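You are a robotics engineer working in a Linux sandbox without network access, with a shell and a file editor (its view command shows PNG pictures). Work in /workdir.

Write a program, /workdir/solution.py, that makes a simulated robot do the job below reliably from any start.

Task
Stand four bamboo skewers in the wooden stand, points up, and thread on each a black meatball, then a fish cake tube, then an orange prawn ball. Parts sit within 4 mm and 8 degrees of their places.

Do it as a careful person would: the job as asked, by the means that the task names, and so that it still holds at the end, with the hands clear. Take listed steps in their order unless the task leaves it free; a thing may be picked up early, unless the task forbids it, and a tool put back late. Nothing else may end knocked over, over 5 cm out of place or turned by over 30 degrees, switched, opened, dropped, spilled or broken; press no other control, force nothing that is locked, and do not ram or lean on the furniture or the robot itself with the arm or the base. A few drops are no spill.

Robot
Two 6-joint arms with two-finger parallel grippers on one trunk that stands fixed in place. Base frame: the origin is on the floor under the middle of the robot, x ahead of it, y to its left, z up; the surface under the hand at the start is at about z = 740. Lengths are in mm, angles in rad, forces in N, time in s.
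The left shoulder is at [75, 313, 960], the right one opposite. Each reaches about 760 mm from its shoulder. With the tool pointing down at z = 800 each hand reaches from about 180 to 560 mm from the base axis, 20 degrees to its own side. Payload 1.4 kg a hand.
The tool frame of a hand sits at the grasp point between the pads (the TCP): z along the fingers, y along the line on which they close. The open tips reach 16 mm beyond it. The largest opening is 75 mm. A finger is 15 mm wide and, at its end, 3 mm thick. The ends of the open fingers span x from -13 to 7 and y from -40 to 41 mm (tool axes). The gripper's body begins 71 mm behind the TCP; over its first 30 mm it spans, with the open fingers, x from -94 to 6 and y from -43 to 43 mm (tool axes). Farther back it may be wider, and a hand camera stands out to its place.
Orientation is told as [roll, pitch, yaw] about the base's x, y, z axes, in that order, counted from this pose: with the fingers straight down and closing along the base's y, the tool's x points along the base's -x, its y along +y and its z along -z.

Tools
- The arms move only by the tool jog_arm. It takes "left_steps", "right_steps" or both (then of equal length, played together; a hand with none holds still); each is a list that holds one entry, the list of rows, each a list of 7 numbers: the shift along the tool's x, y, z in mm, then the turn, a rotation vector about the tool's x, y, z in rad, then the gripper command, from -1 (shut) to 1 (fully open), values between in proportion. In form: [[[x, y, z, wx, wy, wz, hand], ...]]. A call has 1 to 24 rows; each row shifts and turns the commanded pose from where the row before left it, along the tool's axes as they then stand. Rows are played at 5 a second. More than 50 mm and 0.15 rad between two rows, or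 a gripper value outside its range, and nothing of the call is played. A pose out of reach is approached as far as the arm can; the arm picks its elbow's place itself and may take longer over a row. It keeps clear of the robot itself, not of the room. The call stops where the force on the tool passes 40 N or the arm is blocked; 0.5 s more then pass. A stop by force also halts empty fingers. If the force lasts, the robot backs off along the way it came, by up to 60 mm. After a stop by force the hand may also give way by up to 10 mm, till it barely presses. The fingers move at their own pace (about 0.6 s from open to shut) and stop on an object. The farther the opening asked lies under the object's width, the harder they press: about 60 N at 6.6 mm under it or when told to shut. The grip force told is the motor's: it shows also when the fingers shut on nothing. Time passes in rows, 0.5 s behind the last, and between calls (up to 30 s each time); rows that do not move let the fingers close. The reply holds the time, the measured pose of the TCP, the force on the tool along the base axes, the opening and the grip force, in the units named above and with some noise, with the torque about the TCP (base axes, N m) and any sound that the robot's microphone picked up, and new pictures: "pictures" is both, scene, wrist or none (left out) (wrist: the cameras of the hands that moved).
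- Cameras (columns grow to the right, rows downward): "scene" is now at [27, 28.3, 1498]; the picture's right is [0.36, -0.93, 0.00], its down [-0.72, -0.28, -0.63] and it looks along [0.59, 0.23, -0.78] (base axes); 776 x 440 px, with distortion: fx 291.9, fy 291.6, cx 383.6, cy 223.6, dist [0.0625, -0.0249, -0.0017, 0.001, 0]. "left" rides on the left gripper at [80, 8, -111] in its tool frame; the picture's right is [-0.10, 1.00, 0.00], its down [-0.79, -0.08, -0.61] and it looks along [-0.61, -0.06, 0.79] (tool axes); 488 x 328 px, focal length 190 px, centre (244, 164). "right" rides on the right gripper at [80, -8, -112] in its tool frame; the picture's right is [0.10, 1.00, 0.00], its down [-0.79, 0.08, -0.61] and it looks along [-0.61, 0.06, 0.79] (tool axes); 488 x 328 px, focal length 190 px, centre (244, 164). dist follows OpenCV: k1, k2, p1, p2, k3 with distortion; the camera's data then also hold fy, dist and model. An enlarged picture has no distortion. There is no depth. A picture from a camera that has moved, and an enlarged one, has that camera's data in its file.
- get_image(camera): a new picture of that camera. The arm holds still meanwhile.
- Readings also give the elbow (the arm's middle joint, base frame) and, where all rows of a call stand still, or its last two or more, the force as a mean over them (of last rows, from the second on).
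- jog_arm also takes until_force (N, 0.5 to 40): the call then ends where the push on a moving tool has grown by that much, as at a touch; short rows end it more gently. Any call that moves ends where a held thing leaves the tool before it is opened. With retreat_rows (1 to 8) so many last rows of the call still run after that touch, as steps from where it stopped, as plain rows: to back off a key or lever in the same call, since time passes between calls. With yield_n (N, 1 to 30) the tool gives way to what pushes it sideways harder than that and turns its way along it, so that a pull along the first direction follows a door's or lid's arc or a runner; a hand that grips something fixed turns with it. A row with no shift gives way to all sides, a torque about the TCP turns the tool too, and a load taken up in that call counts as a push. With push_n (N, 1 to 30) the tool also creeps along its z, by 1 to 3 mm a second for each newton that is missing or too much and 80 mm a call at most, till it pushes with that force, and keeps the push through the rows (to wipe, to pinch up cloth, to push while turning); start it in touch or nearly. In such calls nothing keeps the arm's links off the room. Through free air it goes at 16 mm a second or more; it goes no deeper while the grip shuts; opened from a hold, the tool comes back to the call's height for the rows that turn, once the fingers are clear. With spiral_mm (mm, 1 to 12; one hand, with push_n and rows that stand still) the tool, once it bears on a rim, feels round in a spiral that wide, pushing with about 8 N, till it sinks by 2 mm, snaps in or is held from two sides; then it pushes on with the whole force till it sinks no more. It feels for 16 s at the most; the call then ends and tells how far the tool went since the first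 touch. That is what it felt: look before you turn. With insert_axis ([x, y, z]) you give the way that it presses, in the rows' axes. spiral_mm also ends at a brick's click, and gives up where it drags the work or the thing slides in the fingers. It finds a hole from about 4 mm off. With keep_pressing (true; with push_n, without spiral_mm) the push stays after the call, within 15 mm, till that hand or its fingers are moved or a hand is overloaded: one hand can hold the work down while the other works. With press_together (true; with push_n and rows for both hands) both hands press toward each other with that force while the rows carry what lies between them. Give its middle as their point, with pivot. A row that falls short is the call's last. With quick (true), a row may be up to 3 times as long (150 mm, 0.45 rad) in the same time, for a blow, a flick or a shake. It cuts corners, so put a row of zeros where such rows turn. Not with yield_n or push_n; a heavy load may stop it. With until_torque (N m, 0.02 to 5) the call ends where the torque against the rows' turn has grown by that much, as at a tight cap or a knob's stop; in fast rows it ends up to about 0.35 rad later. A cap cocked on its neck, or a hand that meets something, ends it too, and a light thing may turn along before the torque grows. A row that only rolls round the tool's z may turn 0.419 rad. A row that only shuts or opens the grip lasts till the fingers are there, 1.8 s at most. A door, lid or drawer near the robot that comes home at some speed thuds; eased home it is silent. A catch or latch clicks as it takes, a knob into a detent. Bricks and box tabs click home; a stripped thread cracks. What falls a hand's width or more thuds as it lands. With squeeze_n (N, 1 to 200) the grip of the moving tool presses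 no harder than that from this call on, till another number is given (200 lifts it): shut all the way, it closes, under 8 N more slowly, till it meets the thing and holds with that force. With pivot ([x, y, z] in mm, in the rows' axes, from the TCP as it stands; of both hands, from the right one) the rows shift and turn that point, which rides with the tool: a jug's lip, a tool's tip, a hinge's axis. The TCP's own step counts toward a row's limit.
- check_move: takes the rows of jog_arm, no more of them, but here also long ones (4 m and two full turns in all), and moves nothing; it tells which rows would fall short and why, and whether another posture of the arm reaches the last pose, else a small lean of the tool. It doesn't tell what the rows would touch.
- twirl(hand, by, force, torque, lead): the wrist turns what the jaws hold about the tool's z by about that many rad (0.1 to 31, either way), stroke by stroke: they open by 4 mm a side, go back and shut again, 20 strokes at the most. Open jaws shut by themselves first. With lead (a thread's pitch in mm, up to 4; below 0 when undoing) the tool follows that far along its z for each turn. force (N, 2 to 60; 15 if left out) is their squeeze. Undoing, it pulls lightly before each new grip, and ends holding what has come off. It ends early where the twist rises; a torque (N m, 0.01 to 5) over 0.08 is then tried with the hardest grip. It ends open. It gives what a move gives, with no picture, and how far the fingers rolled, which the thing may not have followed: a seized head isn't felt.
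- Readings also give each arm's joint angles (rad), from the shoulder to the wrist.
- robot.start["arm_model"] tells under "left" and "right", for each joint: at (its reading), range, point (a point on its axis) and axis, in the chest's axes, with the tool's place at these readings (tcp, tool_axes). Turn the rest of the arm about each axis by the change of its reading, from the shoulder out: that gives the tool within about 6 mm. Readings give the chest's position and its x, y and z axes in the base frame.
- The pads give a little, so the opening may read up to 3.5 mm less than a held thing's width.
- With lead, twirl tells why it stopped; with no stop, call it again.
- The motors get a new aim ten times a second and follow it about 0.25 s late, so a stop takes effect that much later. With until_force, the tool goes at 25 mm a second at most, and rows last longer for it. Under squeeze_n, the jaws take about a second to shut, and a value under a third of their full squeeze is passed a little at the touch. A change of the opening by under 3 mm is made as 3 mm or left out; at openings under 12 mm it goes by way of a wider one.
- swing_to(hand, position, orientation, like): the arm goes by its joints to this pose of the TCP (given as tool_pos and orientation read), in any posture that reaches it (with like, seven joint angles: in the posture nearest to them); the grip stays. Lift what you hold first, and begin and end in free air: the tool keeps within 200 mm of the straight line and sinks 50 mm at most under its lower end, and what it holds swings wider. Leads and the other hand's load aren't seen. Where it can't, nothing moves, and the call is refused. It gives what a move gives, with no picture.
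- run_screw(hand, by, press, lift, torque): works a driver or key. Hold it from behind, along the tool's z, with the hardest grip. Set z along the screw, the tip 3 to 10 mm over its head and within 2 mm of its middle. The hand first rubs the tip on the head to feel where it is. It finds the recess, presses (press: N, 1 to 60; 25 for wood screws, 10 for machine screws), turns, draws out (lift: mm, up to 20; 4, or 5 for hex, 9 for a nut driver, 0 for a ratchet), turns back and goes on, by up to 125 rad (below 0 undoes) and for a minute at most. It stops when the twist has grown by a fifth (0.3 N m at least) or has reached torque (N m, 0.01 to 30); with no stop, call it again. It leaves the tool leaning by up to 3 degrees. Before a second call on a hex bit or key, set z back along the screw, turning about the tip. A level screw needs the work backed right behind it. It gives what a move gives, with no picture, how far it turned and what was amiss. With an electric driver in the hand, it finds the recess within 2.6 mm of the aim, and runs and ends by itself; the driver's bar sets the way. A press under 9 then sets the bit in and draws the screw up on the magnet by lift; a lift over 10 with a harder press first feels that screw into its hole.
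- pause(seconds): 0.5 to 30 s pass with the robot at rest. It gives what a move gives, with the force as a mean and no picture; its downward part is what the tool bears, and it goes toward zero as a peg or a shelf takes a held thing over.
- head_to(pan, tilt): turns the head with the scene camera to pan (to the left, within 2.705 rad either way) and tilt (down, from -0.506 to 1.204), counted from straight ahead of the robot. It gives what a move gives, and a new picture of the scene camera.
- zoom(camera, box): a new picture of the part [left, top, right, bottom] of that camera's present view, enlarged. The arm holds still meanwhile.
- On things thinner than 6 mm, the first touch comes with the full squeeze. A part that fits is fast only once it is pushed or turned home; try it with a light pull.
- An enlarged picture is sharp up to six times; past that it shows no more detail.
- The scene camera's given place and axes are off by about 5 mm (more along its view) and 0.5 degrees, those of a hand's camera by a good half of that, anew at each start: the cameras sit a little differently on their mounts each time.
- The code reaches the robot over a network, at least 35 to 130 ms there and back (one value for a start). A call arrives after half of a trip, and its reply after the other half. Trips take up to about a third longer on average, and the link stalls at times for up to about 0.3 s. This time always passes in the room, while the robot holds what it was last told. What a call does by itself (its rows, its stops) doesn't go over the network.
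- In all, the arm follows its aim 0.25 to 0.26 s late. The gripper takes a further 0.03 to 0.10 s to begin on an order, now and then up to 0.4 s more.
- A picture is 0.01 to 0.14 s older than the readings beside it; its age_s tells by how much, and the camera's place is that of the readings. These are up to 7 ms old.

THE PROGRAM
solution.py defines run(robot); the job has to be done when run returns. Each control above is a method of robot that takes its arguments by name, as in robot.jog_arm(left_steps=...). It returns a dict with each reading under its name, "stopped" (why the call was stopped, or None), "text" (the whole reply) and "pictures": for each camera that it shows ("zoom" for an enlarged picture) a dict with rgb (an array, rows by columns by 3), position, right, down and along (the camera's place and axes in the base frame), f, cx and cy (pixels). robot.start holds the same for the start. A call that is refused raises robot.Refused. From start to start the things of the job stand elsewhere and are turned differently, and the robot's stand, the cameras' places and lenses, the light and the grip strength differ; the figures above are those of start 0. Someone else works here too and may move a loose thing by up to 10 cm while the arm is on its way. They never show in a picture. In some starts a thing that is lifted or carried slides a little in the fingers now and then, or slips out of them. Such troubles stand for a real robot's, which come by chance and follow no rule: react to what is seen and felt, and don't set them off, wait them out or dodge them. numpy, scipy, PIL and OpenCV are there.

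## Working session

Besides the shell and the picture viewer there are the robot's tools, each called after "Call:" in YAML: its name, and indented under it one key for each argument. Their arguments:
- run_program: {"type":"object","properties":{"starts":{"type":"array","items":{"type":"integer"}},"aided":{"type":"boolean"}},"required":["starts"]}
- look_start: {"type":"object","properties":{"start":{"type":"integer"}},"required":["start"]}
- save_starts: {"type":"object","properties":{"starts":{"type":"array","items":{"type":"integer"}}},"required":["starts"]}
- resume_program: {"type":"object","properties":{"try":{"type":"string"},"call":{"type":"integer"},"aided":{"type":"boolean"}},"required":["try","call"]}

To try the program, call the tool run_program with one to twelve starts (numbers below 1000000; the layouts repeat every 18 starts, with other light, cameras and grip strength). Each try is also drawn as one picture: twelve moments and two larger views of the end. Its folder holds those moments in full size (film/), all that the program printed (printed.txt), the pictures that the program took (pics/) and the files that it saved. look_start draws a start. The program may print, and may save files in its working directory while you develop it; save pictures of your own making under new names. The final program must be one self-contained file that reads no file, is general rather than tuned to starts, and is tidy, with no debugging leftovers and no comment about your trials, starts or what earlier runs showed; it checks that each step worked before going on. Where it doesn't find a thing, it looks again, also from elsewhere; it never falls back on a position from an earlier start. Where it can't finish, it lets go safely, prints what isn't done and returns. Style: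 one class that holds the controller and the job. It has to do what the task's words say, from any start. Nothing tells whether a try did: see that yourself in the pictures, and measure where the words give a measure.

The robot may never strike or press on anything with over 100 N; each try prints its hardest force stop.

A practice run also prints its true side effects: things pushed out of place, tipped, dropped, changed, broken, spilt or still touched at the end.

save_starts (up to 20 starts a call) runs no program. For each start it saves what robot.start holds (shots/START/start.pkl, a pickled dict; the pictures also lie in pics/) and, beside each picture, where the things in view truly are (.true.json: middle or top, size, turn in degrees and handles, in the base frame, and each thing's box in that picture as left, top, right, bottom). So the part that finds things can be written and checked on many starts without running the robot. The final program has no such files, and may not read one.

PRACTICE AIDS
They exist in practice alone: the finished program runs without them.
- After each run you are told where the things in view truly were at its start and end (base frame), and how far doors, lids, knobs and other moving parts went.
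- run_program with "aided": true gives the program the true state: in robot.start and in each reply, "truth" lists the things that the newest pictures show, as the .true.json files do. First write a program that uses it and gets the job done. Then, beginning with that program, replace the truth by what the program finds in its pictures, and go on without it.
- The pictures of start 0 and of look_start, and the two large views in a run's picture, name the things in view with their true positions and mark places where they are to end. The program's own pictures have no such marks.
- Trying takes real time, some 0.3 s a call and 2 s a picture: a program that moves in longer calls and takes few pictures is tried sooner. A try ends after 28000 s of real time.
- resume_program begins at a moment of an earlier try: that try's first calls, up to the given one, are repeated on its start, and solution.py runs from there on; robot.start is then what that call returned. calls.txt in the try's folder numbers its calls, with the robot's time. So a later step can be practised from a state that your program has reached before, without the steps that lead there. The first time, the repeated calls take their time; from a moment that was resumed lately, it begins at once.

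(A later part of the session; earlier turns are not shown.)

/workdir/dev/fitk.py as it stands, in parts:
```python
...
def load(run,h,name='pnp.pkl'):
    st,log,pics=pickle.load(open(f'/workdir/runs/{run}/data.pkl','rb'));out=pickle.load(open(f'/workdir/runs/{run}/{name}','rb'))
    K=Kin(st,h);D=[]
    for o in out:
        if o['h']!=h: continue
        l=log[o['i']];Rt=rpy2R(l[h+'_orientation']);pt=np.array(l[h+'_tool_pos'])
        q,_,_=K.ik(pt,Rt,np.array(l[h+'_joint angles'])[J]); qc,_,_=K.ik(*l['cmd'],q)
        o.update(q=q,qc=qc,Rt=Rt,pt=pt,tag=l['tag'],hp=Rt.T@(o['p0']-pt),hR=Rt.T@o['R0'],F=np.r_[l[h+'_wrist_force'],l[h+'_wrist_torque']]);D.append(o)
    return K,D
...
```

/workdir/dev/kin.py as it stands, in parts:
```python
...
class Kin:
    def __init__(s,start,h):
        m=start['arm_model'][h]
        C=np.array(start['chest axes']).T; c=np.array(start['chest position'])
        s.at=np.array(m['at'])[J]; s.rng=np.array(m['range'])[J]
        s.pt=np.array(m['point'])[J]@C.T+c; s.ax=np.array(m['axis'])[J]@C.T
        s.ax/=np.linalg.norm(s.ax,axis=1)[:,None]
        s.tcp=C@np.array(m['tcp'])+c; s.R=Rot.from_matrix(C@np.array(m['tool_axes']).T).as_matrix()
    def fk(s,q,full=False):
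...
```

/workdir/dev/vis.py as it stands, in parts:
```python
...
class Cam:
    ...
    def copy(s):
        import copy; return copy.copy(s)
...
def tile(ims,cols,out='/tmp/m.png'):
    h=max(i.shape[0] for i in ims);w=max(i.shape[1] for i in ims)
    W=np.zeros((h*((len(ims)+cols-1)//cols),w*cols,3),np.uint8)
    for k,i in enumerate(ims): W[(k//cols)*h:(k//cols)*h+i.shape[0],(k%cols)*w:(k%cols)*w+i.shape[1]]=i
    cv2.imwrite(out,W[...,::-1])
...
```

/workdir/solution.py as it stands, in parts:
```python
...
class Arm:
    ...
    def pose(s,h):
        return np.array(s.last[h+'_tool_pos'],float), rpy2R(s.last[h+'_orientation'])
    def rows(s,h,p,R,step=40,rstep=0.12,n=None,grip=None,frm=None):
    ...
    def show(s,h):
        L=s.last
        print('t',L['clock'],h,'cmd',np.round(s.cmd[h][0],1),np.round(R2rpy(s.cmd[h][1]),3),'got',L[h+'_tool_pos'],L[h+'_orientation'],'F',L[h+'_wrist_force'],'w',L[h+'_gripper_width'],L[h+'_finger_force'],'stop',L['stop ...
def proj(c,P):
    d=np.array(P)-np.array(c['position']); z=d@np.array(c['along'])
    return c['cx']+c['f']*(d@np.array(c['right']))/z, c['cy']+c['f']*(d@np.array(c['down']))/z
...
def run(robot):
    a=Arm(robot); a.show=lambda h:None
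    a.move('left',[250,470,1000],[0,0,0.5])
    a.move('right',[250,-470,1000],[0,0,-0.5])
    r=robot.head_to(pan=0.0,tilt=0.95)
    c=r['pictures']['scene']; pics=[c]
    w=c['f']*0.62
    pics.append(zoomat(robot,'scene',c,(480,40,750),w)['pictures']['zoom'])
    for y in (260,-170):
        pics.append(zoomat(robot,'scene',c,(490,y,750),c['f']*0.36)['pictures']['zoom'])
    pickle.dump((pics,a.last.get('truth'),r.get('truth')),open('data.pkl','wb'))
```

```bash
cd /workdir; mkdir -p src; cat > src/00_head.py <<'E'
"""Stand four skewers in the wooden stand and thread a meatball, a tube and a prawn ball on each.

Lengths are in mm and angles in rad; poses are 4 x 4 matrices in the base frame.
The arm's readings are several degrees off, so every hand picture is matched to the edges of
the stand, holder and board, and a Kalman filter learns each arm's errors from the matches.
"""
from types import SimpleNamespace as Record

import cv2
import numpy as np
from scipy.ndimage import map_coordinates
from scipy.optimize import least_squares
from scipy.spatial.transform import Rotation

DEG = np.pi / 180
UP = np.array([0.0, 0.0, 1.0])
TOOL_DOWN = np.diag([-1.0, 1.0, -1.0])
JOINTS = [0, 1, 3, 4, 5, 6]

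# The kit. Boxes are (low corner, high corner) about their own middle, with z over the floor.
TABLE_Z = 740.0
BOARD_Z = 750.0
STAND = np.array([[-44.9, -115.0, 751.9], [44.9, 115.0, 787.5]])
LABEL = np.array([[-37.15, -50.25, 788.15], [-18.85, 50.25, 788.15]])
HOLDER = np.array([[-14.0, -79.8, 750.3], [14.0, 79.8, 785.7]])
BOARD = np.array([[-159.0, -359.0, TABLE_Z], [158.6, 359.0, 749.7]])
BOARD_FROM_HOLDER = np.array([-110.0, 300.2, 0.0])
STAND_SLOTS = (75.0, 25.0, -25.0, -75.0)
HOLDER_SLOTS = (-59.8, -19.8, 20.2, 60.2)

E
cat > src/10_geom.py <<'E'

def unit(v):
    v = np.asarray(v, float)
    return v / np.maximum(np.linalg.norm(v, axis=-1, keepdims=True), 1e-12)


def turn(vector):
    return Rotation.from_rotvec(vector).as_matrix()


def turn_vector(axes):
    return Rotation.from_matrix(axes).as_rotvec()


def turn_onto(a, b):
    """The least rotation that takes the unit vector a to b."""
    normal = np.cross(a, b)
    return turn(unit(normal) * np.arctan2(np.linalg.norm(normal), np.dot(a, b)))


def pose(position=(0, 0, 0), axes=None):
    matrix = np.eye(4)
    matrix[:3, 3] = position
    if axes is not None:
        matrix[:3, :3] = axes
    return matrix


def inverse(matrix):
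    return np.linalg.inv(matrix)


def carry(matrix, points):
    return np.asarray(points, float) @ matrix[:3, :3].T + matrix[:3, 3]


def shifted(matrix, shift):
    return pose(matrix[:3, 3] + shift, matrix[:3, :3])


def nudged(matrix, step):
    """The pose shifted by step[:3] and turned about its own origin by step[3:]."""
    return pose(matrix[:3, 3] + step[:3], turn(step[3:6]) @ matrix[:3, :3])


def difference(to, origin):
    """The step that nudges origin to the other pose."""
    spin = turn_vector(to[..., :3, :3] @ np.swapaxes(origin[..., :3, :3], -1, -2))
    return np.concatenate([to[..., :3, 3] - origin[..., :3, 3], spin], -1)


def flat_pose(x, y, yaw):
    return pose((x, y, 0), turn(UP * yaw))


def tool_axes(heading, tilt):
    """Axes of a tool that leans from straight down by tilt, towards heading."""
    return turn(UP * heading) @ turn([0, -tilt, 0]) @ TOOL_DOWN


def corners(box):
    return np.array([[box[i, 0], box[j, 1], box[k, 2]] for i in (0, 1) for j in (0, 1) for k in (0, 1)])


def box_distance(box, points):
    outside = np.maximum(box[0] - points, points - box[1])
    return np.linalg.norm(np.maximum(outside, 0), axis=-1) + np.minimum(outside.max(-1), 0)


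def spaced(a, b, step):
    count = max(2, int(np.linalg.norm(np.subtract(b, a)) / step))
    return a + np.subtract(b, a) * (np.arange(count)[:, None] + 0.5) / count


def with_pose(view, matrix):
    return Record(**{**vars(view), "pose": matrix})


def project(view, points):
    local = (np.asarray(points, float) - view.pose[:3, 3]) @ view.pose[:3, :3]
    depth = np.maximum(local[..., 2:], 1e-3)
    return view.centre + view.f * local[..., :2] / depth


def rays(view, pixels):
    flat = (np.asarray(pixels, float) - view.centre) / view.f
    return unit(np.concatenate([flat, np.ones_like(flat[..., :1])], -1) @ view.pose[:3, :3].T)


def at_height(view, pixels, z):
    ray = rays(view, pixels)
    return view.pose[:3, 3] + ray * (z - view.pose[2, 3]) / ray[..., 2:]


def in_picture(view, pixels, margin=2.0):
    size = np.array(view.rgb.shape[1::-1])
    return np.all((pixels > margin) & (pixels < size - margin), -1)


def sample(image, pixels):
    where = [pixels[..., 1] - 0.5, pixels[..., 0] - 0.5]
    if image.ndim == 2:
        return map_coordinates(image, where, order=1, mode="nearest")
    return np.stack([sample(image[..., k], pixels) for k in range(image.shape[2])], -1)


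def blurred(image, sigma):
    return cv2.GaussianBlur(np.asarray(image, np.float32), (0, 0), sigma)


def hues(rgb):
    """How much redder than green, and how much greener than blue, a colour is."""
    red, green, blue = np.moveaxis(rgb + 3.0, -1, 0)
    return (red - green) / (red + green), (green - blue) / (green + blue)


def peak(strength, offsets, width):
    """Place and height of the strongest peak in each row; a peak at a row's end has height 0."""
    best = strength.argmax(1)
    height = strength.max(1)
    weight = np.maximum(strength - 0.6 * height[:, None], 0) * (np.abs(offsets - offsets[best, None]) < width)
    place = (weight * offsets).sum(1) / (weight.sum(1) + 1e-9)
    return place, height * (best > 0) * (best < len(offsets) - 1)


def find_steps(image, pixels, normals, reach, half=0.5):
    """The strongest rise of the image (or change of a colour image) along each normal."""
    offsets = np.arange(-reach, reach + half / 4, half / 2)
    across = np.arange(-reach - half, reach + half * 1.25, half / 2)[:len(offsets) + 4]
    profile = sample(image, pixels[:, None] + normals[:, None] * across[:, None])
    rise = profile[:, 4:] - profile[:, :-4]
    place, height = peak(np.linalg.norm(rise, axis=-1) if rise.ndim == 3 else rise, offsets, 3.2 * half)
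    return pixels + normals * place[:, None], height


def picture_normals(view, points, directions, outward):
    """Pixels of points on edges, and the edges' normals in the picture on the outward side."""
    pixels = project(view, points)
    along = unit(project(view, points + 0.2 * directions) - pixels)
    normals = along[:, ::-1] * [-1, 1]
    side = np.sum((project(view, points + 0.2 * outward) - pixels) * normals, -1)
    return pixels, normals * np.where(side < 0, -1, 1)[:, None]


def box_outline(box, eye, step):
    """Points, directions and outward vectors along the edges that bound a box seen from eye."""
    points, directions, outward = [], [], []
    for axis in range(3):
        a, b = [k for k in range(3) if k != axis]
        if box[1, axis] <= box[0, axis]:
            continue
        for i in (0, 1):
            for j in (0, 1):
                if ((eye[a] - box[i, a]) * (2 * i - 1) > 0) == ((eye[b] - box[j, b]) * (2 * j - 1) > 0):
                    continue
                ends, out = box.copy(), np.zeros(3)
                ends[:, a], ends[:, b] = box[i, a], box[j, b]
                out[a], out[b] = 2 * i - 1, 2 * j - 1
                line = spaced(ends[0], ends[1], step)
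                points.append(line)
                directions.append(np.tile(np.eye(3)[axis], (len(line), 1)))
                outward.append(np.tile(out, (len(line), 1)))
    return np.vstack(points), np.vstack(directions), np.vstack(outward)


def rim_outline(box, sides, step):
    """The same along chosen sides (near, right, far, left) of a box's top."""
    loop = [[box[i, 0], box[j, 1], box[1, 2]] for i, j in ((0, 1), (0, 0), (1, 0), (1, 1), (0, 1))]
    lines = [(spaced(np.array(loop[k]), loop[k + 1], step), unit(np.subtract(loop[k + 1], loop[k]))) for k in sides]
    directions = np.vstack([np.tile(direction, (len(line), 1)) for line, direction in lines])
    return np.vstack([line for line, _ in lines]), directions, np.cross(directions, UP)


def hidden_by_box(box, place, eye, points):
    """Which points lie behind the box at that place, seen from eye."""
    origin = carry(inverse(place), eye)
    ray = carry(inverse(place), points) - origin
    ray = np.where(np.abs(ray) < 1e-9, 1e-9, ray)
    crossings = (box[:, None] - origin) / ray
    enter, leave = crossings.min(0).max(-1), crossings.max(0).min(-1)
    return (enter < leave) & (enter < 1) & (leave > 0)


def paint_hull(mask, pixels, grow=0):
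    hull = cv2.convexHull(np.clip(np.round(pixels - 0.5), -20000, 20000).astype(np.int32))
    cv2.fillConvexPoly(mask, hull, 1)
    if grow >= 1:
        cv2.polylines(mask, [hull], True, 1, int(2 * grow))


def robust_fit(residuals, spread, scale):
    """Gauss-Newton with outliers weighted down; returns the parameters and their covariance.

    residuals(x) gives errors in standard deviations; spread is a square root of the prior
    covariance of x, whose prior mean is 0.
    """
    size = spread.shape[1]
    z = np.zeros(size)
    for _ in range(6):
        errors = residuals(spread @ z)
        slope = np.stack([residuals(spread @ (z + 0.01 * e)) - errors for e in np.eye(size)], 1) / 0.01
        weight = 1 / (1 + (errors / scale) ** 2)
        normal = slope.T @ (slope * weight[:, None]) + np.eye(size)
        step = np.linalg.solve(normal, slope.T @ (weight * errors) + z)
        z -= step
        if np.abs(slope @ step).max(initial=0) < 0.02 * np.min(scale):
            break
    return spread @ z, spread @ np.linalg.inv(normal) @ spread.T

E
cat > src/20_arm.py <<'E'

class Trouble(Exception):
    """A step did not work."""


class SkewerJob:
    # ------------------------------------------------------------------ arms and their errors

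    def __init__(self, robot):
        self.robot = robot
        self.reply = robot.start
        self.random = np.random.default_rng(0)
        self.arms = [self.describe_arm("left", 1), self.describe_arm("right", -1)]
        self.left, self.right = self.arms
        self.stand = self.holder = self.board = self.scene_fix = None
        self.parts, self.skewers, self.clutter = [], [], np.zeros((0, 3))

    def describe_arm(self, name, side):
        start = self.robot.start
        model = start["arm_model"][name]
        chest = pose(start["chest position"], np.transpose(start["chest axes"]))
        arm = Record(name=name, side=side, at=np.array(model["at"])[JOINTS], range=np.array(model["range"])[JOINTS],
                     points=carry(chest, np.array(model["point"])[JOINTS]),
                     axes=unit(np.array(model["axis"])[JOINTS] @ chest[:3, :3].T),
                     home=chest @ pose(model["tcp"], turn(turn_vector(np.transpose(model["tool_axes"])))))
        arm.twists = np.zeros((6, 4, 4))
        arm.twists[:, :3, :3] = np.cross(np.eye(3), arm.axes[:, None])
        arm.twists[:, :3, 3] = np.cross(arm.points, arm.axes)
        arm.q, arm.play = arm.at.copy(), np.zeros(6)
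        arm.errors, arm.covariance = ERROR_MEAN.copy(), np.diag(ERROR_SPREAD ** 2)
        arm.lag = np.outer([-1, 1], JOINT_LAG)
        arm.read = arm.command = self.read_pose(arm, start)
        arm.mount = inverse(arm.read) @ self.view_of(start["pictures"][name]).pose
        arm.tool_fix, arm.grip, arm.width, arm.load = np.eye(4), 1.0, FULL_OPENING, None
        return arm

    @staticmethod
    def read_pose(arm, reply):
        axes = Rotation.from_euler("xyz", reply[arm.name + "_orientation"]).as_matrix() @ TOOL_DOWN
        return pose(reply[arm.name + "_tool_pos"], axes)

    @staticmethod
    def chain(arm, q):
        """The tool's pose and the joints' points and axes, for one or many sets of joint angles."""
        angle = (q - arm.at)[..., None, None]
        steps = np.eye(4) + np.sin(angle) * arm.twists + (1 - np.cos(angle)) * (arm.twists @ arm.twists)
        frames = [steps[..., 0, :, :]]
        for joint in range(1, 6):
            frames.append(frames[-1] @ steps[..., joint, :, :])
        frames = np.stack(frames, -3)
        points = (frames[..., :3, :3] @ arm.points[..., None])[..., 0] + frames[..., :3, 3]
        return frames[..., 5, :, :] @ arm.home, points, (frames[..., :3, :3] @ arm.axes[..., None])[..., 0]

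    @staticmethod
    def jacobian(point, points, axes):
        return np.swapaxes(np.concatenate([np.cross(axes, point[..., None, :] - points), axes], -1), -1, -2)

    def solve(self, arm, targets, q=None):
        """Joint angles for tool poses, and how far (rad) they stay from a limit or a straight elbow."""
        targets = np.asarray(targets)
        if q is None:
            q = np.tile([0.0, 0.7, 1.3, 0.3, np.pi / 2, 0.0], targets.shape[:-2] + (1,))
            out = carry(pose(-arm.points[0]), targets[..., :3, 3] - 150 * targets[..., :3, 2])
            q[..., 0] = np.arctan2(out[..., 1], out[..., 0]) * np.sign(arm.axes[0, 2])
        weights = np.array([1, 1, 1, 200, 200, 200.0])
        for _ in range(25):
            tool, points, axes = self.chain(arm, q)
            error = difference(targets, tool) * weights
            if np.abs(error).max() < 0.02:
                break
            slope = self.jacobian(tool[..., :3, 3], points, axes) * weights[:, None]
            across = np.swapaxes(slope, -1, -2)
            step = np.linalg.solve(across @ slope + 20 * np.eye(6), across @ error[..., None])[..., 0]
            q = q + step * np.minimum(1, 0.4 / np.maximum(np.abs(step).max(-1, keepdims=True), 1e-9))
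            q[..., 2] = np.maximum(q[..., 2], STRAIGHT_ELBOW + 0.03)
        margin = np.minimum(q - arm.range[:, 0], arm.range[:, 1] - q).min(-1)
        margin = np.minimum(margin, (q[..., 2] - STRAIGHT_ELBOW) / 2)
        return q, np.where(np.abs(error).max(-1) < 0.5, margin, -1.0)

    def bend(self, arm, q, play, errors):
        """What takes the read pose of the camera at these joint angles to its true pose."""
        offset, sag, slack, base, local, mount = errors.reshape(6, 6)
        tool, points, axes = self.chain(arm, q)
        weights = np.vstack([(points[1] + points[2]) / 2, (points[2] + points[3]) / 2, points[4], points[5],
                             carry(tool, [-40, 0, -85])])
        torque = [axes[j] @ np.cross(LINK_WEIGHTS[max(j - 1, 0):] @ (weights[max(j - 1, 0):] - points[j]), -UP) / 1000
                  for j in range(6)]
        bent = self.chain(arm, q + offset + sag * torque + slack * play)[0]
        shoulder = pose(arm.points[0])
        bent = nudged(nudged(shoulder, base) @ inverse(shoulder) @ bent, local)
        return bent @ arm.mount @ nudged(np.eye(4), mount) @ inverse(tool @ arm.mount)

    def tool(self, arm):
        """The true pose of the tool, as well as it is known."""
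        return self.bend(arm, arm.q, arm.play, arm.errors) @ arm.read @ arm.tool_fix

    def joints_for(self, arm, target, q=None):
        """The joint readings at which the tool truly has the target pose, and their margin."""
        q, margin = self.solve(arm, target, q)
        for _ in range(2):
            fix = self.bend(arm, q, np.clip(arm.play + (q - arm.q) / PLAY_WIDTH, -1, 1), arm.errors)
            q, margin = self.solve(arm, inverse(fix) @ target @ inverse(arm.tool_fix), q)
        return q, margin

    def take_readings(self, reply):
        self.reply = reply
        for arm in self.arms:
            arm.width = reply[arm.name + "_gripper_width"]
            self.follow(arm, self.read_pose(arm, reply), np.array(reply[arm.name + "_joint angles"])[JOINTS])

    def follow(self, arm, read, seed):
        """Take a new read pose; the part of the error that is local fades with the way gone."""
        q = self.solve(arm, read, seed)[0]
        step = difference(read, arm.read)
        keep = np.exp(-(np.linalg.norm(step[:3]) + 200 * np.linalg.norm(step[3:])) / 120)
        fade = np.ones(36)
        fade[LOCAL] = keep
        arm.errors = arm.errors * fade
        arm.covariance = arm.covariance * np.outer(fade, fade) + np.diag((1 - fade ** 2) * ERROR_SPREAD ** 2)
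        arm.play = np.clip(arm.play + (q - arm.q) / PLAY_WIDTH, -1, 1)
        arm.q, arm.read = q, read

    # ------------------------------------------------------------------ motion

    def play_rows(self, arm, commands, rest=0, **options):
        """Send the arm through commanded poses. Returns whether it ran to the end."""
        poses, last = [], arm.command
        for command in commands:
            step = difference(command, last)
            count = int(max(np.linalg.norm(step[:3]) / 45, np.linalg.norm(step[3:]) / 0.14)) + 1
            poses += [nudged(last, step * k / count) for k in range(1, count + 1)]
            last = command
        poses += [last] * rest
        for first in range(0, len(poses), 24):
            rows = []
            for command in poses[first:first + 24]:
                step = inverse(arm.command) @ command
                rows.append([*np.round(step[:3, 3], 4).tolist(), *np.round(turn_vector(step[:3, :3]), 6).tolist(), arm.grip])
                arm.command = command
            self.take_readings(self.robot.jog_arm(**{arm.name + "_steps": [rows]}, **options))
            if self.reply["stopped"] or np.linalg.norm(arm.read[:3, 3] - arm.command[:3, 3]) > 45:
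                arm.command = arm.read
                return False
        return True

    def drive(self, arm, path, rest=1, **options):
        """Move through joint angles, commanding each joint ahead by what its friction costs."""
        lead = self.solve(arm, arm.command, arm.q)[0] - arm.q
        last, commands, sense = arm.q, [], np.zeros(6)
        for q in path:
            moving = np.abs(q - last) > 0.0007
            sense = np.where(moving, np.sign(q - last), sense)
            wanted = np.where(sense > 0, arm.lag[1], np.where(sense < 0, arm.lag[0], lead))
            if not commands and np.abs(wanted - lead).max() > 0.008:
                commands.append(last + lead + 0.75 * (wanted - lead))
            last = np.where(moving, q, last)
            commands.append(last + wanted)
        commands = np.clip(commands, arm.range[:, 0] + 0.01, arm.range[:, 1] - 0.01)
        commands[:, 2] = np.maximum(commands[:, 2], STRAIGHT_ELBOW + 0.05)
        offset = arm.command @ inverse(self.chain(arm, arm.q + lead)[0])
        done = self.play_rows(arm, list(offset @ self.chain(arm, commands)[0]), rest, **options)
        if done:
            for joint in np.flatnonzero(sense):
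                side = int(sense[joint] > 0)
                arm.lag[side, joint] += 0.5 * np.clip(commands[-1, joint] - arm.q[joint] - arm.lag[side, joint], -0.02, 0.02)
        return done

    def line(self, arm, target, step):
        """Joint readings along the straight way to a true pose, and their least margin."""
        end, _ = self.joints_for(arm, target)
        here = self.chain(arm, arm.q)[0]
        way = difference(self.chain(arm, end)[0], here)
        count = int(max(np.linalg.norm(way[:3]) / step, np.linalg.norm(way[3:]) / (step / 280))) + 1
        share = np.arange(1, count + 1) / count
        path, margin = self.solve(arm, [nudged(here, way * s) for s in share], arm.q + np.outer(share, end - arm.q))
        return path, margin.min()

    def glide(self, arm, target, step=30.0, **options):
        """Move the tool straight to a true pose, step mm a row."""
        path, margin = self.line(arm, target, step)
        if margin < 0.01:
            raise Trouble(f"the {arm.name} hand can't reach {np.round(target[:3, 3])}")
        return self.drive(arm, path, **options)

    def settle(self, arm, target, point=(0, 0, 0), across=0.5, height=1.0, lean=1.2 * DEG, tries=6):
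        """Bring a point of the tool to where the target pose puts it; the wrist makes the small steps."""
        for attempt in range(tries + 1):
            tool = self.tool(arm)
            error = np.r_[carry(target, point) - carry(tool, point), difference(target, tool)[3:]]
            allowed = np.array([across, across, height, lean, lean, 2 * lean])
            if np.all(np.abs(error) <= allowed):
                return True
            if attempt == tries:
                return False
            _, points, axes = self.chain(arm, arm.q)
            slope = self.jacobian(carry(arm.read, point), points, axes) / allowed[:, None]
            error = error / allowed
            for joints in ([3], [4], [3, 4], [3, 4, 5], [2, 3, 4], [1, 3, 4], [1, 2, 3, 4], [0, 1, 2, 3, 4, 5]):
                step = np.zeros(6)
                step[joints] = np.linalg.lstsq(slope[:, joints], error, rcond=None)[0]
                if np.abs(error - slope @ step).max() < 0.6 and np.abs(step).max() < 0.06:
                    break
            step += np.where(np.abs(step) > 0.0007, SLACK * (np.clip(arm.play + step / PLAY_WIDTH, -1, 1) - arm.play), 0)
            self.drive(arm, [arm.q + step])

    def set_opening(self, arm, opening, **options):
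        arm.grip = float(np.clip(2 * opening / FULL_OPENING - 1, -1, 1))
        self.play_rows(arm, [], 1, **options)

E
cat > src/01_const.py <<'E'
# The arms.
FULL_OPENING = 75.0
STRAIGHT_ELBOW = 0.24
JOINT_LAG = np.array([0.007, 0.021, 0.013, 0.014, 0.007, 0.009])
LINK_WEIGHTS = np.array([13.7, 9.8, 4.4, 3.9, 6.9])
SLACK = np.array([0.14, 0.05, 0.02, 0.02, 0.1, 0.07]) * DEG
PLAY_WIDTH = 0.003

# An arm's errors, six of each: joint offsets, sag per N m, gear slack, the shoulder's pose,
# what is left at the present place, and the camera's mount.
LOCAL = slice(24, 30)
ERROR_MEAN = np.r_[np.zeros(12), -SLACK, np.zeros(18)]
ERROR_SPREAD = np.r_[np.array([1.2, 1.2, 1.2, 2.2, 2.5, 4.0]) * DEG,
                     np.array([0.01, 0.08, 0.1, 0.4, 1.2, 0.3]) * DEG,
                     np.full(6, 0.04 * DEG),
                     8, 8, 8, np.array([0.7, 1.3, 0.7]) * DEG,
                     0.45, 0.45, 0.4, np.full(3, 0.08 * DEG),
                     3, 3, 3, np.full(3, 0.35 * DEG)]

# The hand in its tool frame: convex pieces by their corners. A finger's y counts from its pad.
FINGER = np.array([[-8, 0, 16], [3, 0, 16], [-8, 3, 16], [3, 3, 16],
                   [-94, 0, -68], [7, 0, -68], [-94, 8, -68], [7, 42, -68]], float)
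PALM = corners(np.array([[-94, -46, -101], [8, 46, -66]], float))
E
cat > src/30_see.py <<'E'
    # ------------------------------------------------------------------ pictures

    @staticmethod
    def view_of(picture):
        axes = turn(turn_vector(np.transpose([picture["right"], picture["down"], picture["along"]])))
        return Record(rgb=np.asarray(picture["rgb"], np.float32), pose=pose(picture["position"], axes), f=picture["f"],
                      centre=np.array([picture["cx"], picture["cy"]], float), hidden=None, white=np.ones(3))

    def enlarge(self, camera, whole, middle, half_width):
        """An enlarged picture about a pixel of the camera's whole view."""
        size = np.array(whole.rgb.shape[1::-1], float)
        half = size * min(half_width / size[0], 0.5)
        middle = np.clip(middle, half, size - half)
        box = [int(round(v)) for v in (*(middle - half), *(middle + half))]
        return self.view_of(self.robot.zoom(camera=camera, box=box)["pictures"]["zoom"])

    def scene_view(self, point, half_width):
        """The scene camera's picture of so many mm to each side of a point."""
        whole = with_pose(self.scene, self.scene.pose @ self.scene_fix)
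        distance = np.linalg.norm(point - whole.pose[:3, 3])
        view = self.enlarge("scene", whole, project(whole, point), whole.f * half_width / distance)
        view.pose = view.pose @ self.scene_fix
        view.white = self.scene.white
        return view

    def as_hand_view(self, arm, view):
        self.follow(arm, view.pose @ inverse(arm.mount), arm.q)
        view.read = view.pose
        view.pose = self.bend(arm, arm.q, arm.play, arm.errors) @ view.read
        view.hidden = self.hand_mask(arm, view)
        return view

    def hand_mask(self, arm, view, grow=3.0):
        """The part of a hand camera's picture that its own hand covers."""
        mask = np.zeros(view.rgb.shape[:2], np.uint8)
        own = with_pose(view, inverse(arm.tool_fix) @ arm.mount)
        for piece in self.hand_pieces(arm.width)[:3]:
            paint_hull(mask, project(own, piece), grow * view.f / 140)
        return mask

    @staticmethod
    def hand_pieces(opening):
        finger = FINGER + [0, opening / 2, 0]
        return [finger, finger * [1, -1, 1], PALM]

    def look(self, arm):
        """Take the hand camera's whole picture and learn from it where the hand is."""
        view = self.as_hand_view(arm, self.view_of(self.robot.get_image(camera=arm.name)["pictures"][arm.name]))
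        view.matched = self.locate_hand(arm, view)
        arm.whole = view
        return view

    def look_closely(self, arm, point, half_width):
        """The hand camera's picture of so many mm to each side of a point."""
        whole = with_pose(arm.whole, self.tool(arm) @ inverse(arm.tool_fix) @ arm.mount)
        depth = (point - whole.pose[:3, 3]) @ whole.pose[:3, 2]
        view = self.enlarge(arm.name, whole, project(whole, point), max(whole.f * half_width / depth, 40))
        view.white = arm.whole.white
        return self.as_hand_view(arm, view)

    def fixture_edges(self, view, step=4.0):
        """Edge points of stand, holder and board that the view shows, with normals to the brighter side."""
        eye, groups = view.pose[:3, 3], []
        stand = box_outline(STAND, carry(inverse(self.stand), eye), step)
        holder = box_outline(HOLDER, carry(inverse(self.holder), eye), step)
        board_eye = carry(inverse(self.board), eye)
        sides = [2] + [1] * int(board_eye[1] > BOARD[0, 1] + 40) + [3] * int(board_eye[1] < BOARD[1, 1] - 40)
        for body, place, outline, sign in ((0, self.stand, stand, 1), (0, self.stand, rim_outline(LABEL, range(4), step), -1),
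                                           (1, self.holder, holder, 1), (2, self.board, rim_outline(BOARD, sides, 2 * step), -1)):
            points = carry(place, outline[0])
            pixels, normals = picture_normals(view, points, outline[1] @ place[:3, :3].T, outline[2] @ place[:3, :3].T)
            seen = in_picture(view, pixels, 3) & ((points - eye) @ view.pose[:3, 2] > 20)
            grown = np.array([[-3.0], [3.0]])
            if body > 0:
                seen &= ~hidden_by_box(STAND + grown, self.stand, eye, points)
            if body > 1:
                seen &= ~hidden_by_box(HOLDER + grown, self.holder, eye, points)
            if view.hidden is not None:
                seen &= sample(view.hidden.astype(np.float32), pixels) == 0
            groups.append((points[seen], pixels[seen], sign * normals[seen], np.full(seen.sum(), body)))
        return [np.concatenate(column) for column in zip(*groups)]

    def match_fixtures(self, view, reach):
        """Fixture edge points, where the picture shows them, normals, bodies, and the share found."""
        points, pixels, normals, bodies = self.fixture_edges(view)
        light = view.rgb[..., 1:].mean(-1)
        light = blurred((light / max(np.median(light), 1.0)) ** 1.5, 0.7)
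        found, height = find_steps(light, pixels, normals, reach)
        good = height > 0.035
        return points[good], found[good], normals[good], bodies[good], len(points)

    def rough_hand_pose(self, view, spread):
        """Search for the camera pose that lays the stand and holder on their colours."""
        red, yellow = hues(blurred(view.rgb, 1.0) / view.white)
        free = 1 - view.hidden
        brown = blurred((2.0 * ((red > 0.1) & (yellow > 0.08)) - 1) * free, 1.5)
        green = blurred((2.0 * (red < -0.1) - 1) * free, 1.5)
        top = np.mgrid[-41:42:8, -112:113:8, 788:789].reshape(3, -1).T
        around = box_outline(STAND + [[-4], [4]], carry(inverse(self.stand), view.pose[:3, 3]), 6)[0]
        marks = [(brown, 1.0, carry(self.stand, top[box_distance(LABEL, top) > 3])),
                 (brown, -1.0, carry(self.stand, around)),
                 (brown, -0.3, carry(self.stand, spaced(np.array([-34, -48, 788]), [-34, 48, 788], 6))),
                 (green, 0.4, carry(self.holder, np.mgrid[-12:13:8, -76:77:8, 780:781].reshape(3, -1).T))]

        def score(step):
            moved = with_pose(view, nudged(view.pose, step))
            return sum(weight * np.mean(sample(image, pixels) * in_picture(view, pixels))
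                       for image, weight, pixels in ((i, w, project(moved, p)) for i, w, p in marks))

        mean, covariance = np.zeros(6), spread @ spread.T
        for _ in range(14):
            steps = self.random.multivariate_normal(mean, covariance, 120)
            best = steps[np.argsort([-score(step) for step in steps])[:18]]
            covariance = 0.7 * (best - mean).T @ (best - mean) / len(best) + 0.3 * covariance
            mean = best.mean(0)
        return mean

    def locate_hand(self, arm, view):
        """Match the fixtures in a hand picture and update the arm's errors. Returns whether it matched."""
        prior = view.pose
        slope = np.stack([difference(self.bend(arm, arm.q, arm.play, arm.errors + 0.01 * step) @ view.read, prior)
                          for step in np.diag(ERROR_SPREAD)], 1) / (0.01 * ERROR_SPREAD)
        expected = slope @ arm.covariance @ slope.T + np.diag([0.1, 0.1, 0.1, 0.0004, 0.0004, 0.0004]) ** 2
        spread = np.linalg.cholesky(expected)
        doubt = view.f * np.sqrt(np.trace(expected[3:, 3:]) + np.trace(expected[:3, :3]) / 250 ** 2)
        view.white = self.white_of(view)
        step = self.rough_hand_pose(view, spread) if doubt > 2.5 else np.zeros(6)
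        for reach in (5, 3, 2, 1.5) if doubt > 1.2 else (3, 2, 1.5):
            points, found, normals, _, total = self.match_fixtures(with_pose(view, nudged(prior, step)), reach)
            if len(points) < 30:
                return False
            noise = 0.2 * np.sqrt(max(len(points) / 40, 1))

            def errors(x, start=step):
                return np.sum((project(with_pose(view, nudged(prior, start + x)), points) - found) * normals, -1) / noise

            scale = reach / 5 / noise
            step = step + robust_fit(errors, 3 * spread, scale)[0]
        near = np.abs(errors(0, step)) * noise < 0.6
        points, found, normals = points[near], found[near], normals[near]
        if len(points) < max(30, 0.45 * total):
            return False
        step, left = robust_fit(lambda x: errors(x, 0), spread, 1e3)
        if step @ np.linalg.solve(expected, step) > 60:
            return False
        gain = arm.covariance @ slope.T @ np.linalg.inv(expected)
        arm.errors = arm.errors + gain @ step
        arm.covariance = arm.covariance - gain @ (expected - left) @ gain.T
        view.pose = self.bend(arm, arm.q, arm.play, arm.errors) @ view.read
        return True

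    @staticmethod
    def white_of(view):
        """The colour cast of a picture, from its brighter and nearly grey pixels."""
        pixels = blurred(view.rgb, 1.5)[::3, ::3].reshape(-1, 3)
        red, yellow = hues(pixels)
        grey = pixels[(np.abs(red) < 0.09) & (np.abs(yellow) < 0.13) & (pixels[:, 1] > np.percentile(pixels[:, 1], 50))]
        colour = np.median((grey + 1) / (grey[:, 1:2] + 1), 0) if len(grey) else np.ones(3)
        return colour

    # ------------------------------------------------------------------ the fixtures

    def find_block(self, view, mask, box):
        """The flat pose of the patch in the mask that best has this box's size, or None."""
        mask = cv2.morphologyEx(mask.astype(np.uint8), cv2.MORPH_OPEN, np.ones((3, 3)))
        size, best = box[1] - box[0], None
        for contour in cv2.findContours(mask, cv2.RETR_EXTERNAL, cv2.CHAIN_APPROX_NONE)[0]:
            pixels = contour[:, 0] + 0.5
            if len(pixels) < 30 or rays(view, pixels)[:, 2].max() > -0.3:
                continue
            ground = at_height(view, pixels, box[:, 2].mean())
            middle, sides, angle = cv2.minAreaRect(ground[:, :2].astype(np.float32))
            yaw = angle * DEG + (np.pi / 2 if sides[0] > sides[1] else 0)
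            sight = np.r_[middle, box[:, 2].mean()] - view.pose[:3, 3]
            depth = size[0] + size[2] * abs(sight[0] / sight[2])
            misfit = abs(max(sides) / size[1] - 1) + abs(min(sides) / depth - 1)
            if misfit < 0.5 and (best is None or misfit < best[0]):
                best = misfit, flat_pose(*middle, (yaw + np.pi / 2) % np.pi - np.pi / 2)
        return best and best[1]

    def fit_fixtures(self, views, reaches, camera_spread):
        """Fit the scene camera's pose and the places of stand, holder and board to their edges."""
        spread = np.diag(np.r_[camera_spread, [20, 20, 0.1] * 3])
        for reach in reaches:
            matches = [self.match_fixtures(view, reach) for view in views]
            places = [self.stand, self.holder, self.board]
            total = difference(self.scene_fix, np.eye(4))

            def moved(x):
                return [nudged(place, np.r_[x[k:k + 2], 0, 0, 0, x[k + 2]]) for place, k in zip(places, (6, 9, 12))]

            def errors(x):
                changes = np.array([new @ inverse(old) for new, old in zip(moved(x), places)])
                rows = []
                for view, (points, found, normals, bodies, _) in zip(views, matches):
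                    points = (changes[bodies, :3, :3] @ points[..., None])[..., 0] + changes[bodies, :3, 3]
                    seen = project(with_pose(view, view.pose @ nudged(np.eye(4), x[:6])), points)
                    rows.append(np.sum((seen - found) * normals, -1) / 0.8)
                return np.r_[np.concatenate(rows), np.repeat((total + x[:6]) / SCENE_SPREAD / 5, 25)]

            x = robust_fit(errors, spread, reach / 4)[0]
            self.stand, self.holder, self.board = moved(x)
            self.scene_fix = self.scene_fix @ nudged(np.eye(4), x[:6])
            for view in views:
                view.pose = view.pose @ nudged(np.eye(4), x[:6])
        return np.sum(np.abs(errors(x)[:-150]) < 1) / sum(match[4] for match in matches)

    def find_fixtures(self):
        for pan, tilt in ((0.0, 0.95), (0.3, 0.9), (-0.3, 0.9), (0.0, 0.7)):
            self.scene = self.view_of(self.robot.head_to(pan=pan, tilt=tilt)["pictures"]["scene"])
            self.scene_fix = np.eye(4)
            view = self.scene_view(at_height(self.scene, self.scene.centre, BOARD_Z), 600)
            view.white = self.scene.white = self.white_of(view)
            red, yellow = hues(blurred(view.rgb, 1.0) / view.white)
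            self.stand = self.find_block(view, (red > 0.1) & (yellow > 0.1), STAND)
            self.holder = self.find_block(view, red < -0.1, HOLDER)
            if self.stand is None or self.holder is None:
                continue
            self.board = self.holder @ pose(BOARD_FROM_HOLDER)
            self.fit_fixtures([view], (6, 4, 2), SCENE_SPREAD)
            self.board = self.holder @ pose(BOARD_FROM_HOLDER)
            self.fit_fixtures([view], (8, 4, 2), SCENE_SPREAD)
            views = [view, self.scene_view(carry(self.stand, [0, 0, 780]), 170),
                     self.scene_view(carry(self.holder, [0, 0, 800]), 170)]
            if self.fit_fixtures(views, (5, 3, 2, 2), SCENE_SPREAD) > 0.6:
                return
        raise Trouble("the stand and the skewer holder were not found")

E
cat >> src/01_const.py <<'E'
SCENE_SPREAD = np.r_[5, 5, 8, np.full(3, 0.5 * DEG)]
E
cat > dev/build.sh <<'E'
#!/bin/bash
# build.sh [extra files appended]
cd /workdir; cat src/[0-9]*.py > main.py; cat main.py "$@" > solution.py; python3 -m py_compile solution.py
E
chmod +x dev/build.sh; dev/build.sh
cat > /tmp/t1.py <<'E'
import sys; sys.path.insert(0,'/workdir')
from main import *
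import pickle,time
np.set_printoptions(precision=2,suppress=True,linewidth=220)
for run in ['005_start1','005_start2']:
    st,log,pics=pickle.load(open(f'/workdir/runs/{run}/data.pkl','rb'));out=pickle.load(open(f'/workdir/runs/{run}/pnp2.pkl','rb'))
    class R:
        start=st
        def head_to(s,**k): return {'pictures':{'scene':pics[0][2]}}
        def zoom(s,**k): return {'pictures':{'zoom':pics[s.n.pop(0)][2]}}
    r=R();r.n=[4,1,2];j=SkewerJob(r);t=time.time();j.find_fixtures()
    print(time.time()-t,[difference(p,np.eye(4))[[0,1,5]]*[1,1,57.3] for p in (j.stand,j.holder,j.board)],difference(j.scene_fix,np.eye(4))*[1,1,1,57.3,57.3,57.3])
    W=j.stand@inverse(flat_pose(477,60,0)); byi={i:(p,o) for (h,i,p),o in zip(pics[5:],out)}
    for h in ('right','left'):
      arm=getattr(j,h);n=0
      for i,l in enumerate(log):
        if l['h']!=h or l['tag']!='view': continue
        j.take_readings(l);p,o=byi[i];t=time.time()
        if n==0 and j.fixture_edges(j.as_hand_view(arm,j.view_of(p)))[3].tolist().count(0)<170: continue
        v=j.as_hand_view(arm,j.view_of(p));pr=v.pose;ok=j.locate_hand(arm,v);T=W@pose(o['p'],o['R']);n+=1
        if n<10 or not ok: print(h,n,ok,'pred',difference(v.pose,pr)*[1,1,1,57.3,57.3,57.3],'vs pnp',difference(v.pose,T)[:3],'%.2fs'%(time.time()-t))
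E
python3 /tmp/t1.py
```

```text
Traceback (most recent call last):
  File "/tmp/t1.py", line 2, in <module>
    from main import *
  File "/workdir/main.py", line 53, in <module>
    PALM = corners(np.array([[-94, -46, -101], [8, 46, -66]], float))
           ^^^^^^^
NameError: name 'corners' is not defined
```

```bash
cd /workdir; ls src; sed -i 's/^PALM = corners(np.array(\[\[-94, -46, -101\], \[8, 46, -66\]\], float))/PALM = np.array([[x, y, z] for x in (-94, 8) for y in (-46, 46) for z in (-101, -66)], float)/' src/01_const.py; dev/build.sh; python3 /tmp/t1.py
```

```text
00_head.py
01_const.py
10_geom.py
20_arm.py
30_see.py
0.37392282485961914 [array([474.01,  54.54,  -0.08]), array([ 657.87, -185.69,   -0.08]), array([547.9 , 118.14,  -0.07])] [-0.01 -1.25 -4.43  0.42  0.14 -0.1 ]
right 1 True pred [-5.55 -3.03  1.73  0.08 -1.19 -1.02] vs pnp [ 0.59 -0.02 -0.18] 0.30s
right 2 True pred [-0.59  1.24  0.06 -0.23 -0.13 -0.02] vs pnp [ 0.35 -0.1   0.3 ] 0.04s
right 3 True pred [ 1.89  1.98 -0.99  0.04  0.18  0.16] vs pnp [ 0.9  -0.22  0.03] 0.04s
right 4 True pred [ 0.13  0.82  0.3   0.03 -0.1  -0.03] vs pnp [0.48 0.17 0.11] 0.04s
right 5 True pred [ 0.08  0.04  0.18 -0.02 -0.1  -0.05] vs pnp [ 0.68 -0.17  0.55] 0.04s
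right 6 True pred [-0.11  0.22  0.29 -0.27  0.05 -0.1 ] vs pnp [0.77 0.23 0.58] 0.04s
right 7 True pred [-0.62 -1.13 -1.07 -0.03 -0.06  0.18] vs pnp [ 0.28 -0.34  0.39] 0.04s
right 8 True pred [-0.26  0.39  0.33  0.1   0.02  0.01] vs pnp [ 0.56 -0.16  0.4 ] 0.03s
right 9 True pred [-0.74  0.7  -0.11  0.07  0.07  0.05] vs pnp [ 0.8  -0.3   0.86] 0.04s
left 1 True pred [-1.91 -7.89 -1.32 -3.94  4.1   4.22] vs pnp [0.77 0.1  0.82] 0.30s
left 2 True pred [-0.88  1.62 -2.69  0.45  0.02 -0.26] vs pnp [0.25 0.16 0.34] 0.29s
left 3 True pred [ 1.51  0.31 -2.03  0.09 -0.01 -0.21] vs pnp [-0.08 -0.08  0.21] 0.29s
left 4 True pred [-0.15 -0.64 -1.9  -0.33  0.15 -0.07] vs pnp [ 0.74  0.01 -0.09] 0.30s
left 5 True pred [-0.85 -0.04 -0.23 -0.09 -0.05  0.01] vs pnp [0.63 0.31 0.11] 0.03s
left 6 True pred [-0.08 -0.25  0.29 -0.04  0.05 -0.02] vs pnp [ 0.64  0.26 -0.01] 0.04s
left 7 True pred [-0.74 -0.54 -0.26 -0.15 -0.13 -0.11] vs pnp [0.49 0.93 1.22] 0.04s
left 8 True pred [-0.38 -0.4   0.24 -0.07 -0.01  0.02] vs pnp [ 0.44 -0.13  0.13] 0.04s
left 9 True pred [-0.26  0.39 -0.44 -0.06 -0.01  0.08] vs pnp [0.72 0.33 0.45] 0.03sTraceback (most recent call last):
  File "/tmp/t1.py", line 11, in <module>
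    r=R();r.n=[4,1,2];j=SkewerJob(r);t=time.time();j.find_fixtures()
                                                   ~~~~~~~~~~~~~~~^^
  File "/workdir/main.py", line 684, in find_fixtures
    view = self.scene_view(at_height(self.scene, self.scene.centre, BOARD_Z), 600)
  File "/workdir/main.py", line 493, in scene_view
    view = self.enlarge("scene", whole, project(whole, point), whole.f * half_width / distance)
  File "/workdir/main.py", line 487, in enlarge
    return self.view_of(self.robot.zoom(camera=camera, box=box)["pictures"]["zoom"])
                        ~~~~~~~~~~~~~~~^^^^^^^^^^^^^^^^^^^^^^^^
  File "/tmp/t1.py", line 10, in zoom
    def zoom(s,**k): return {'pictures':{'zoom':pics[s.n.pop(0)][2]}}
                                                     ~~~~~~~^^^
IndexError: pop from empty list
```

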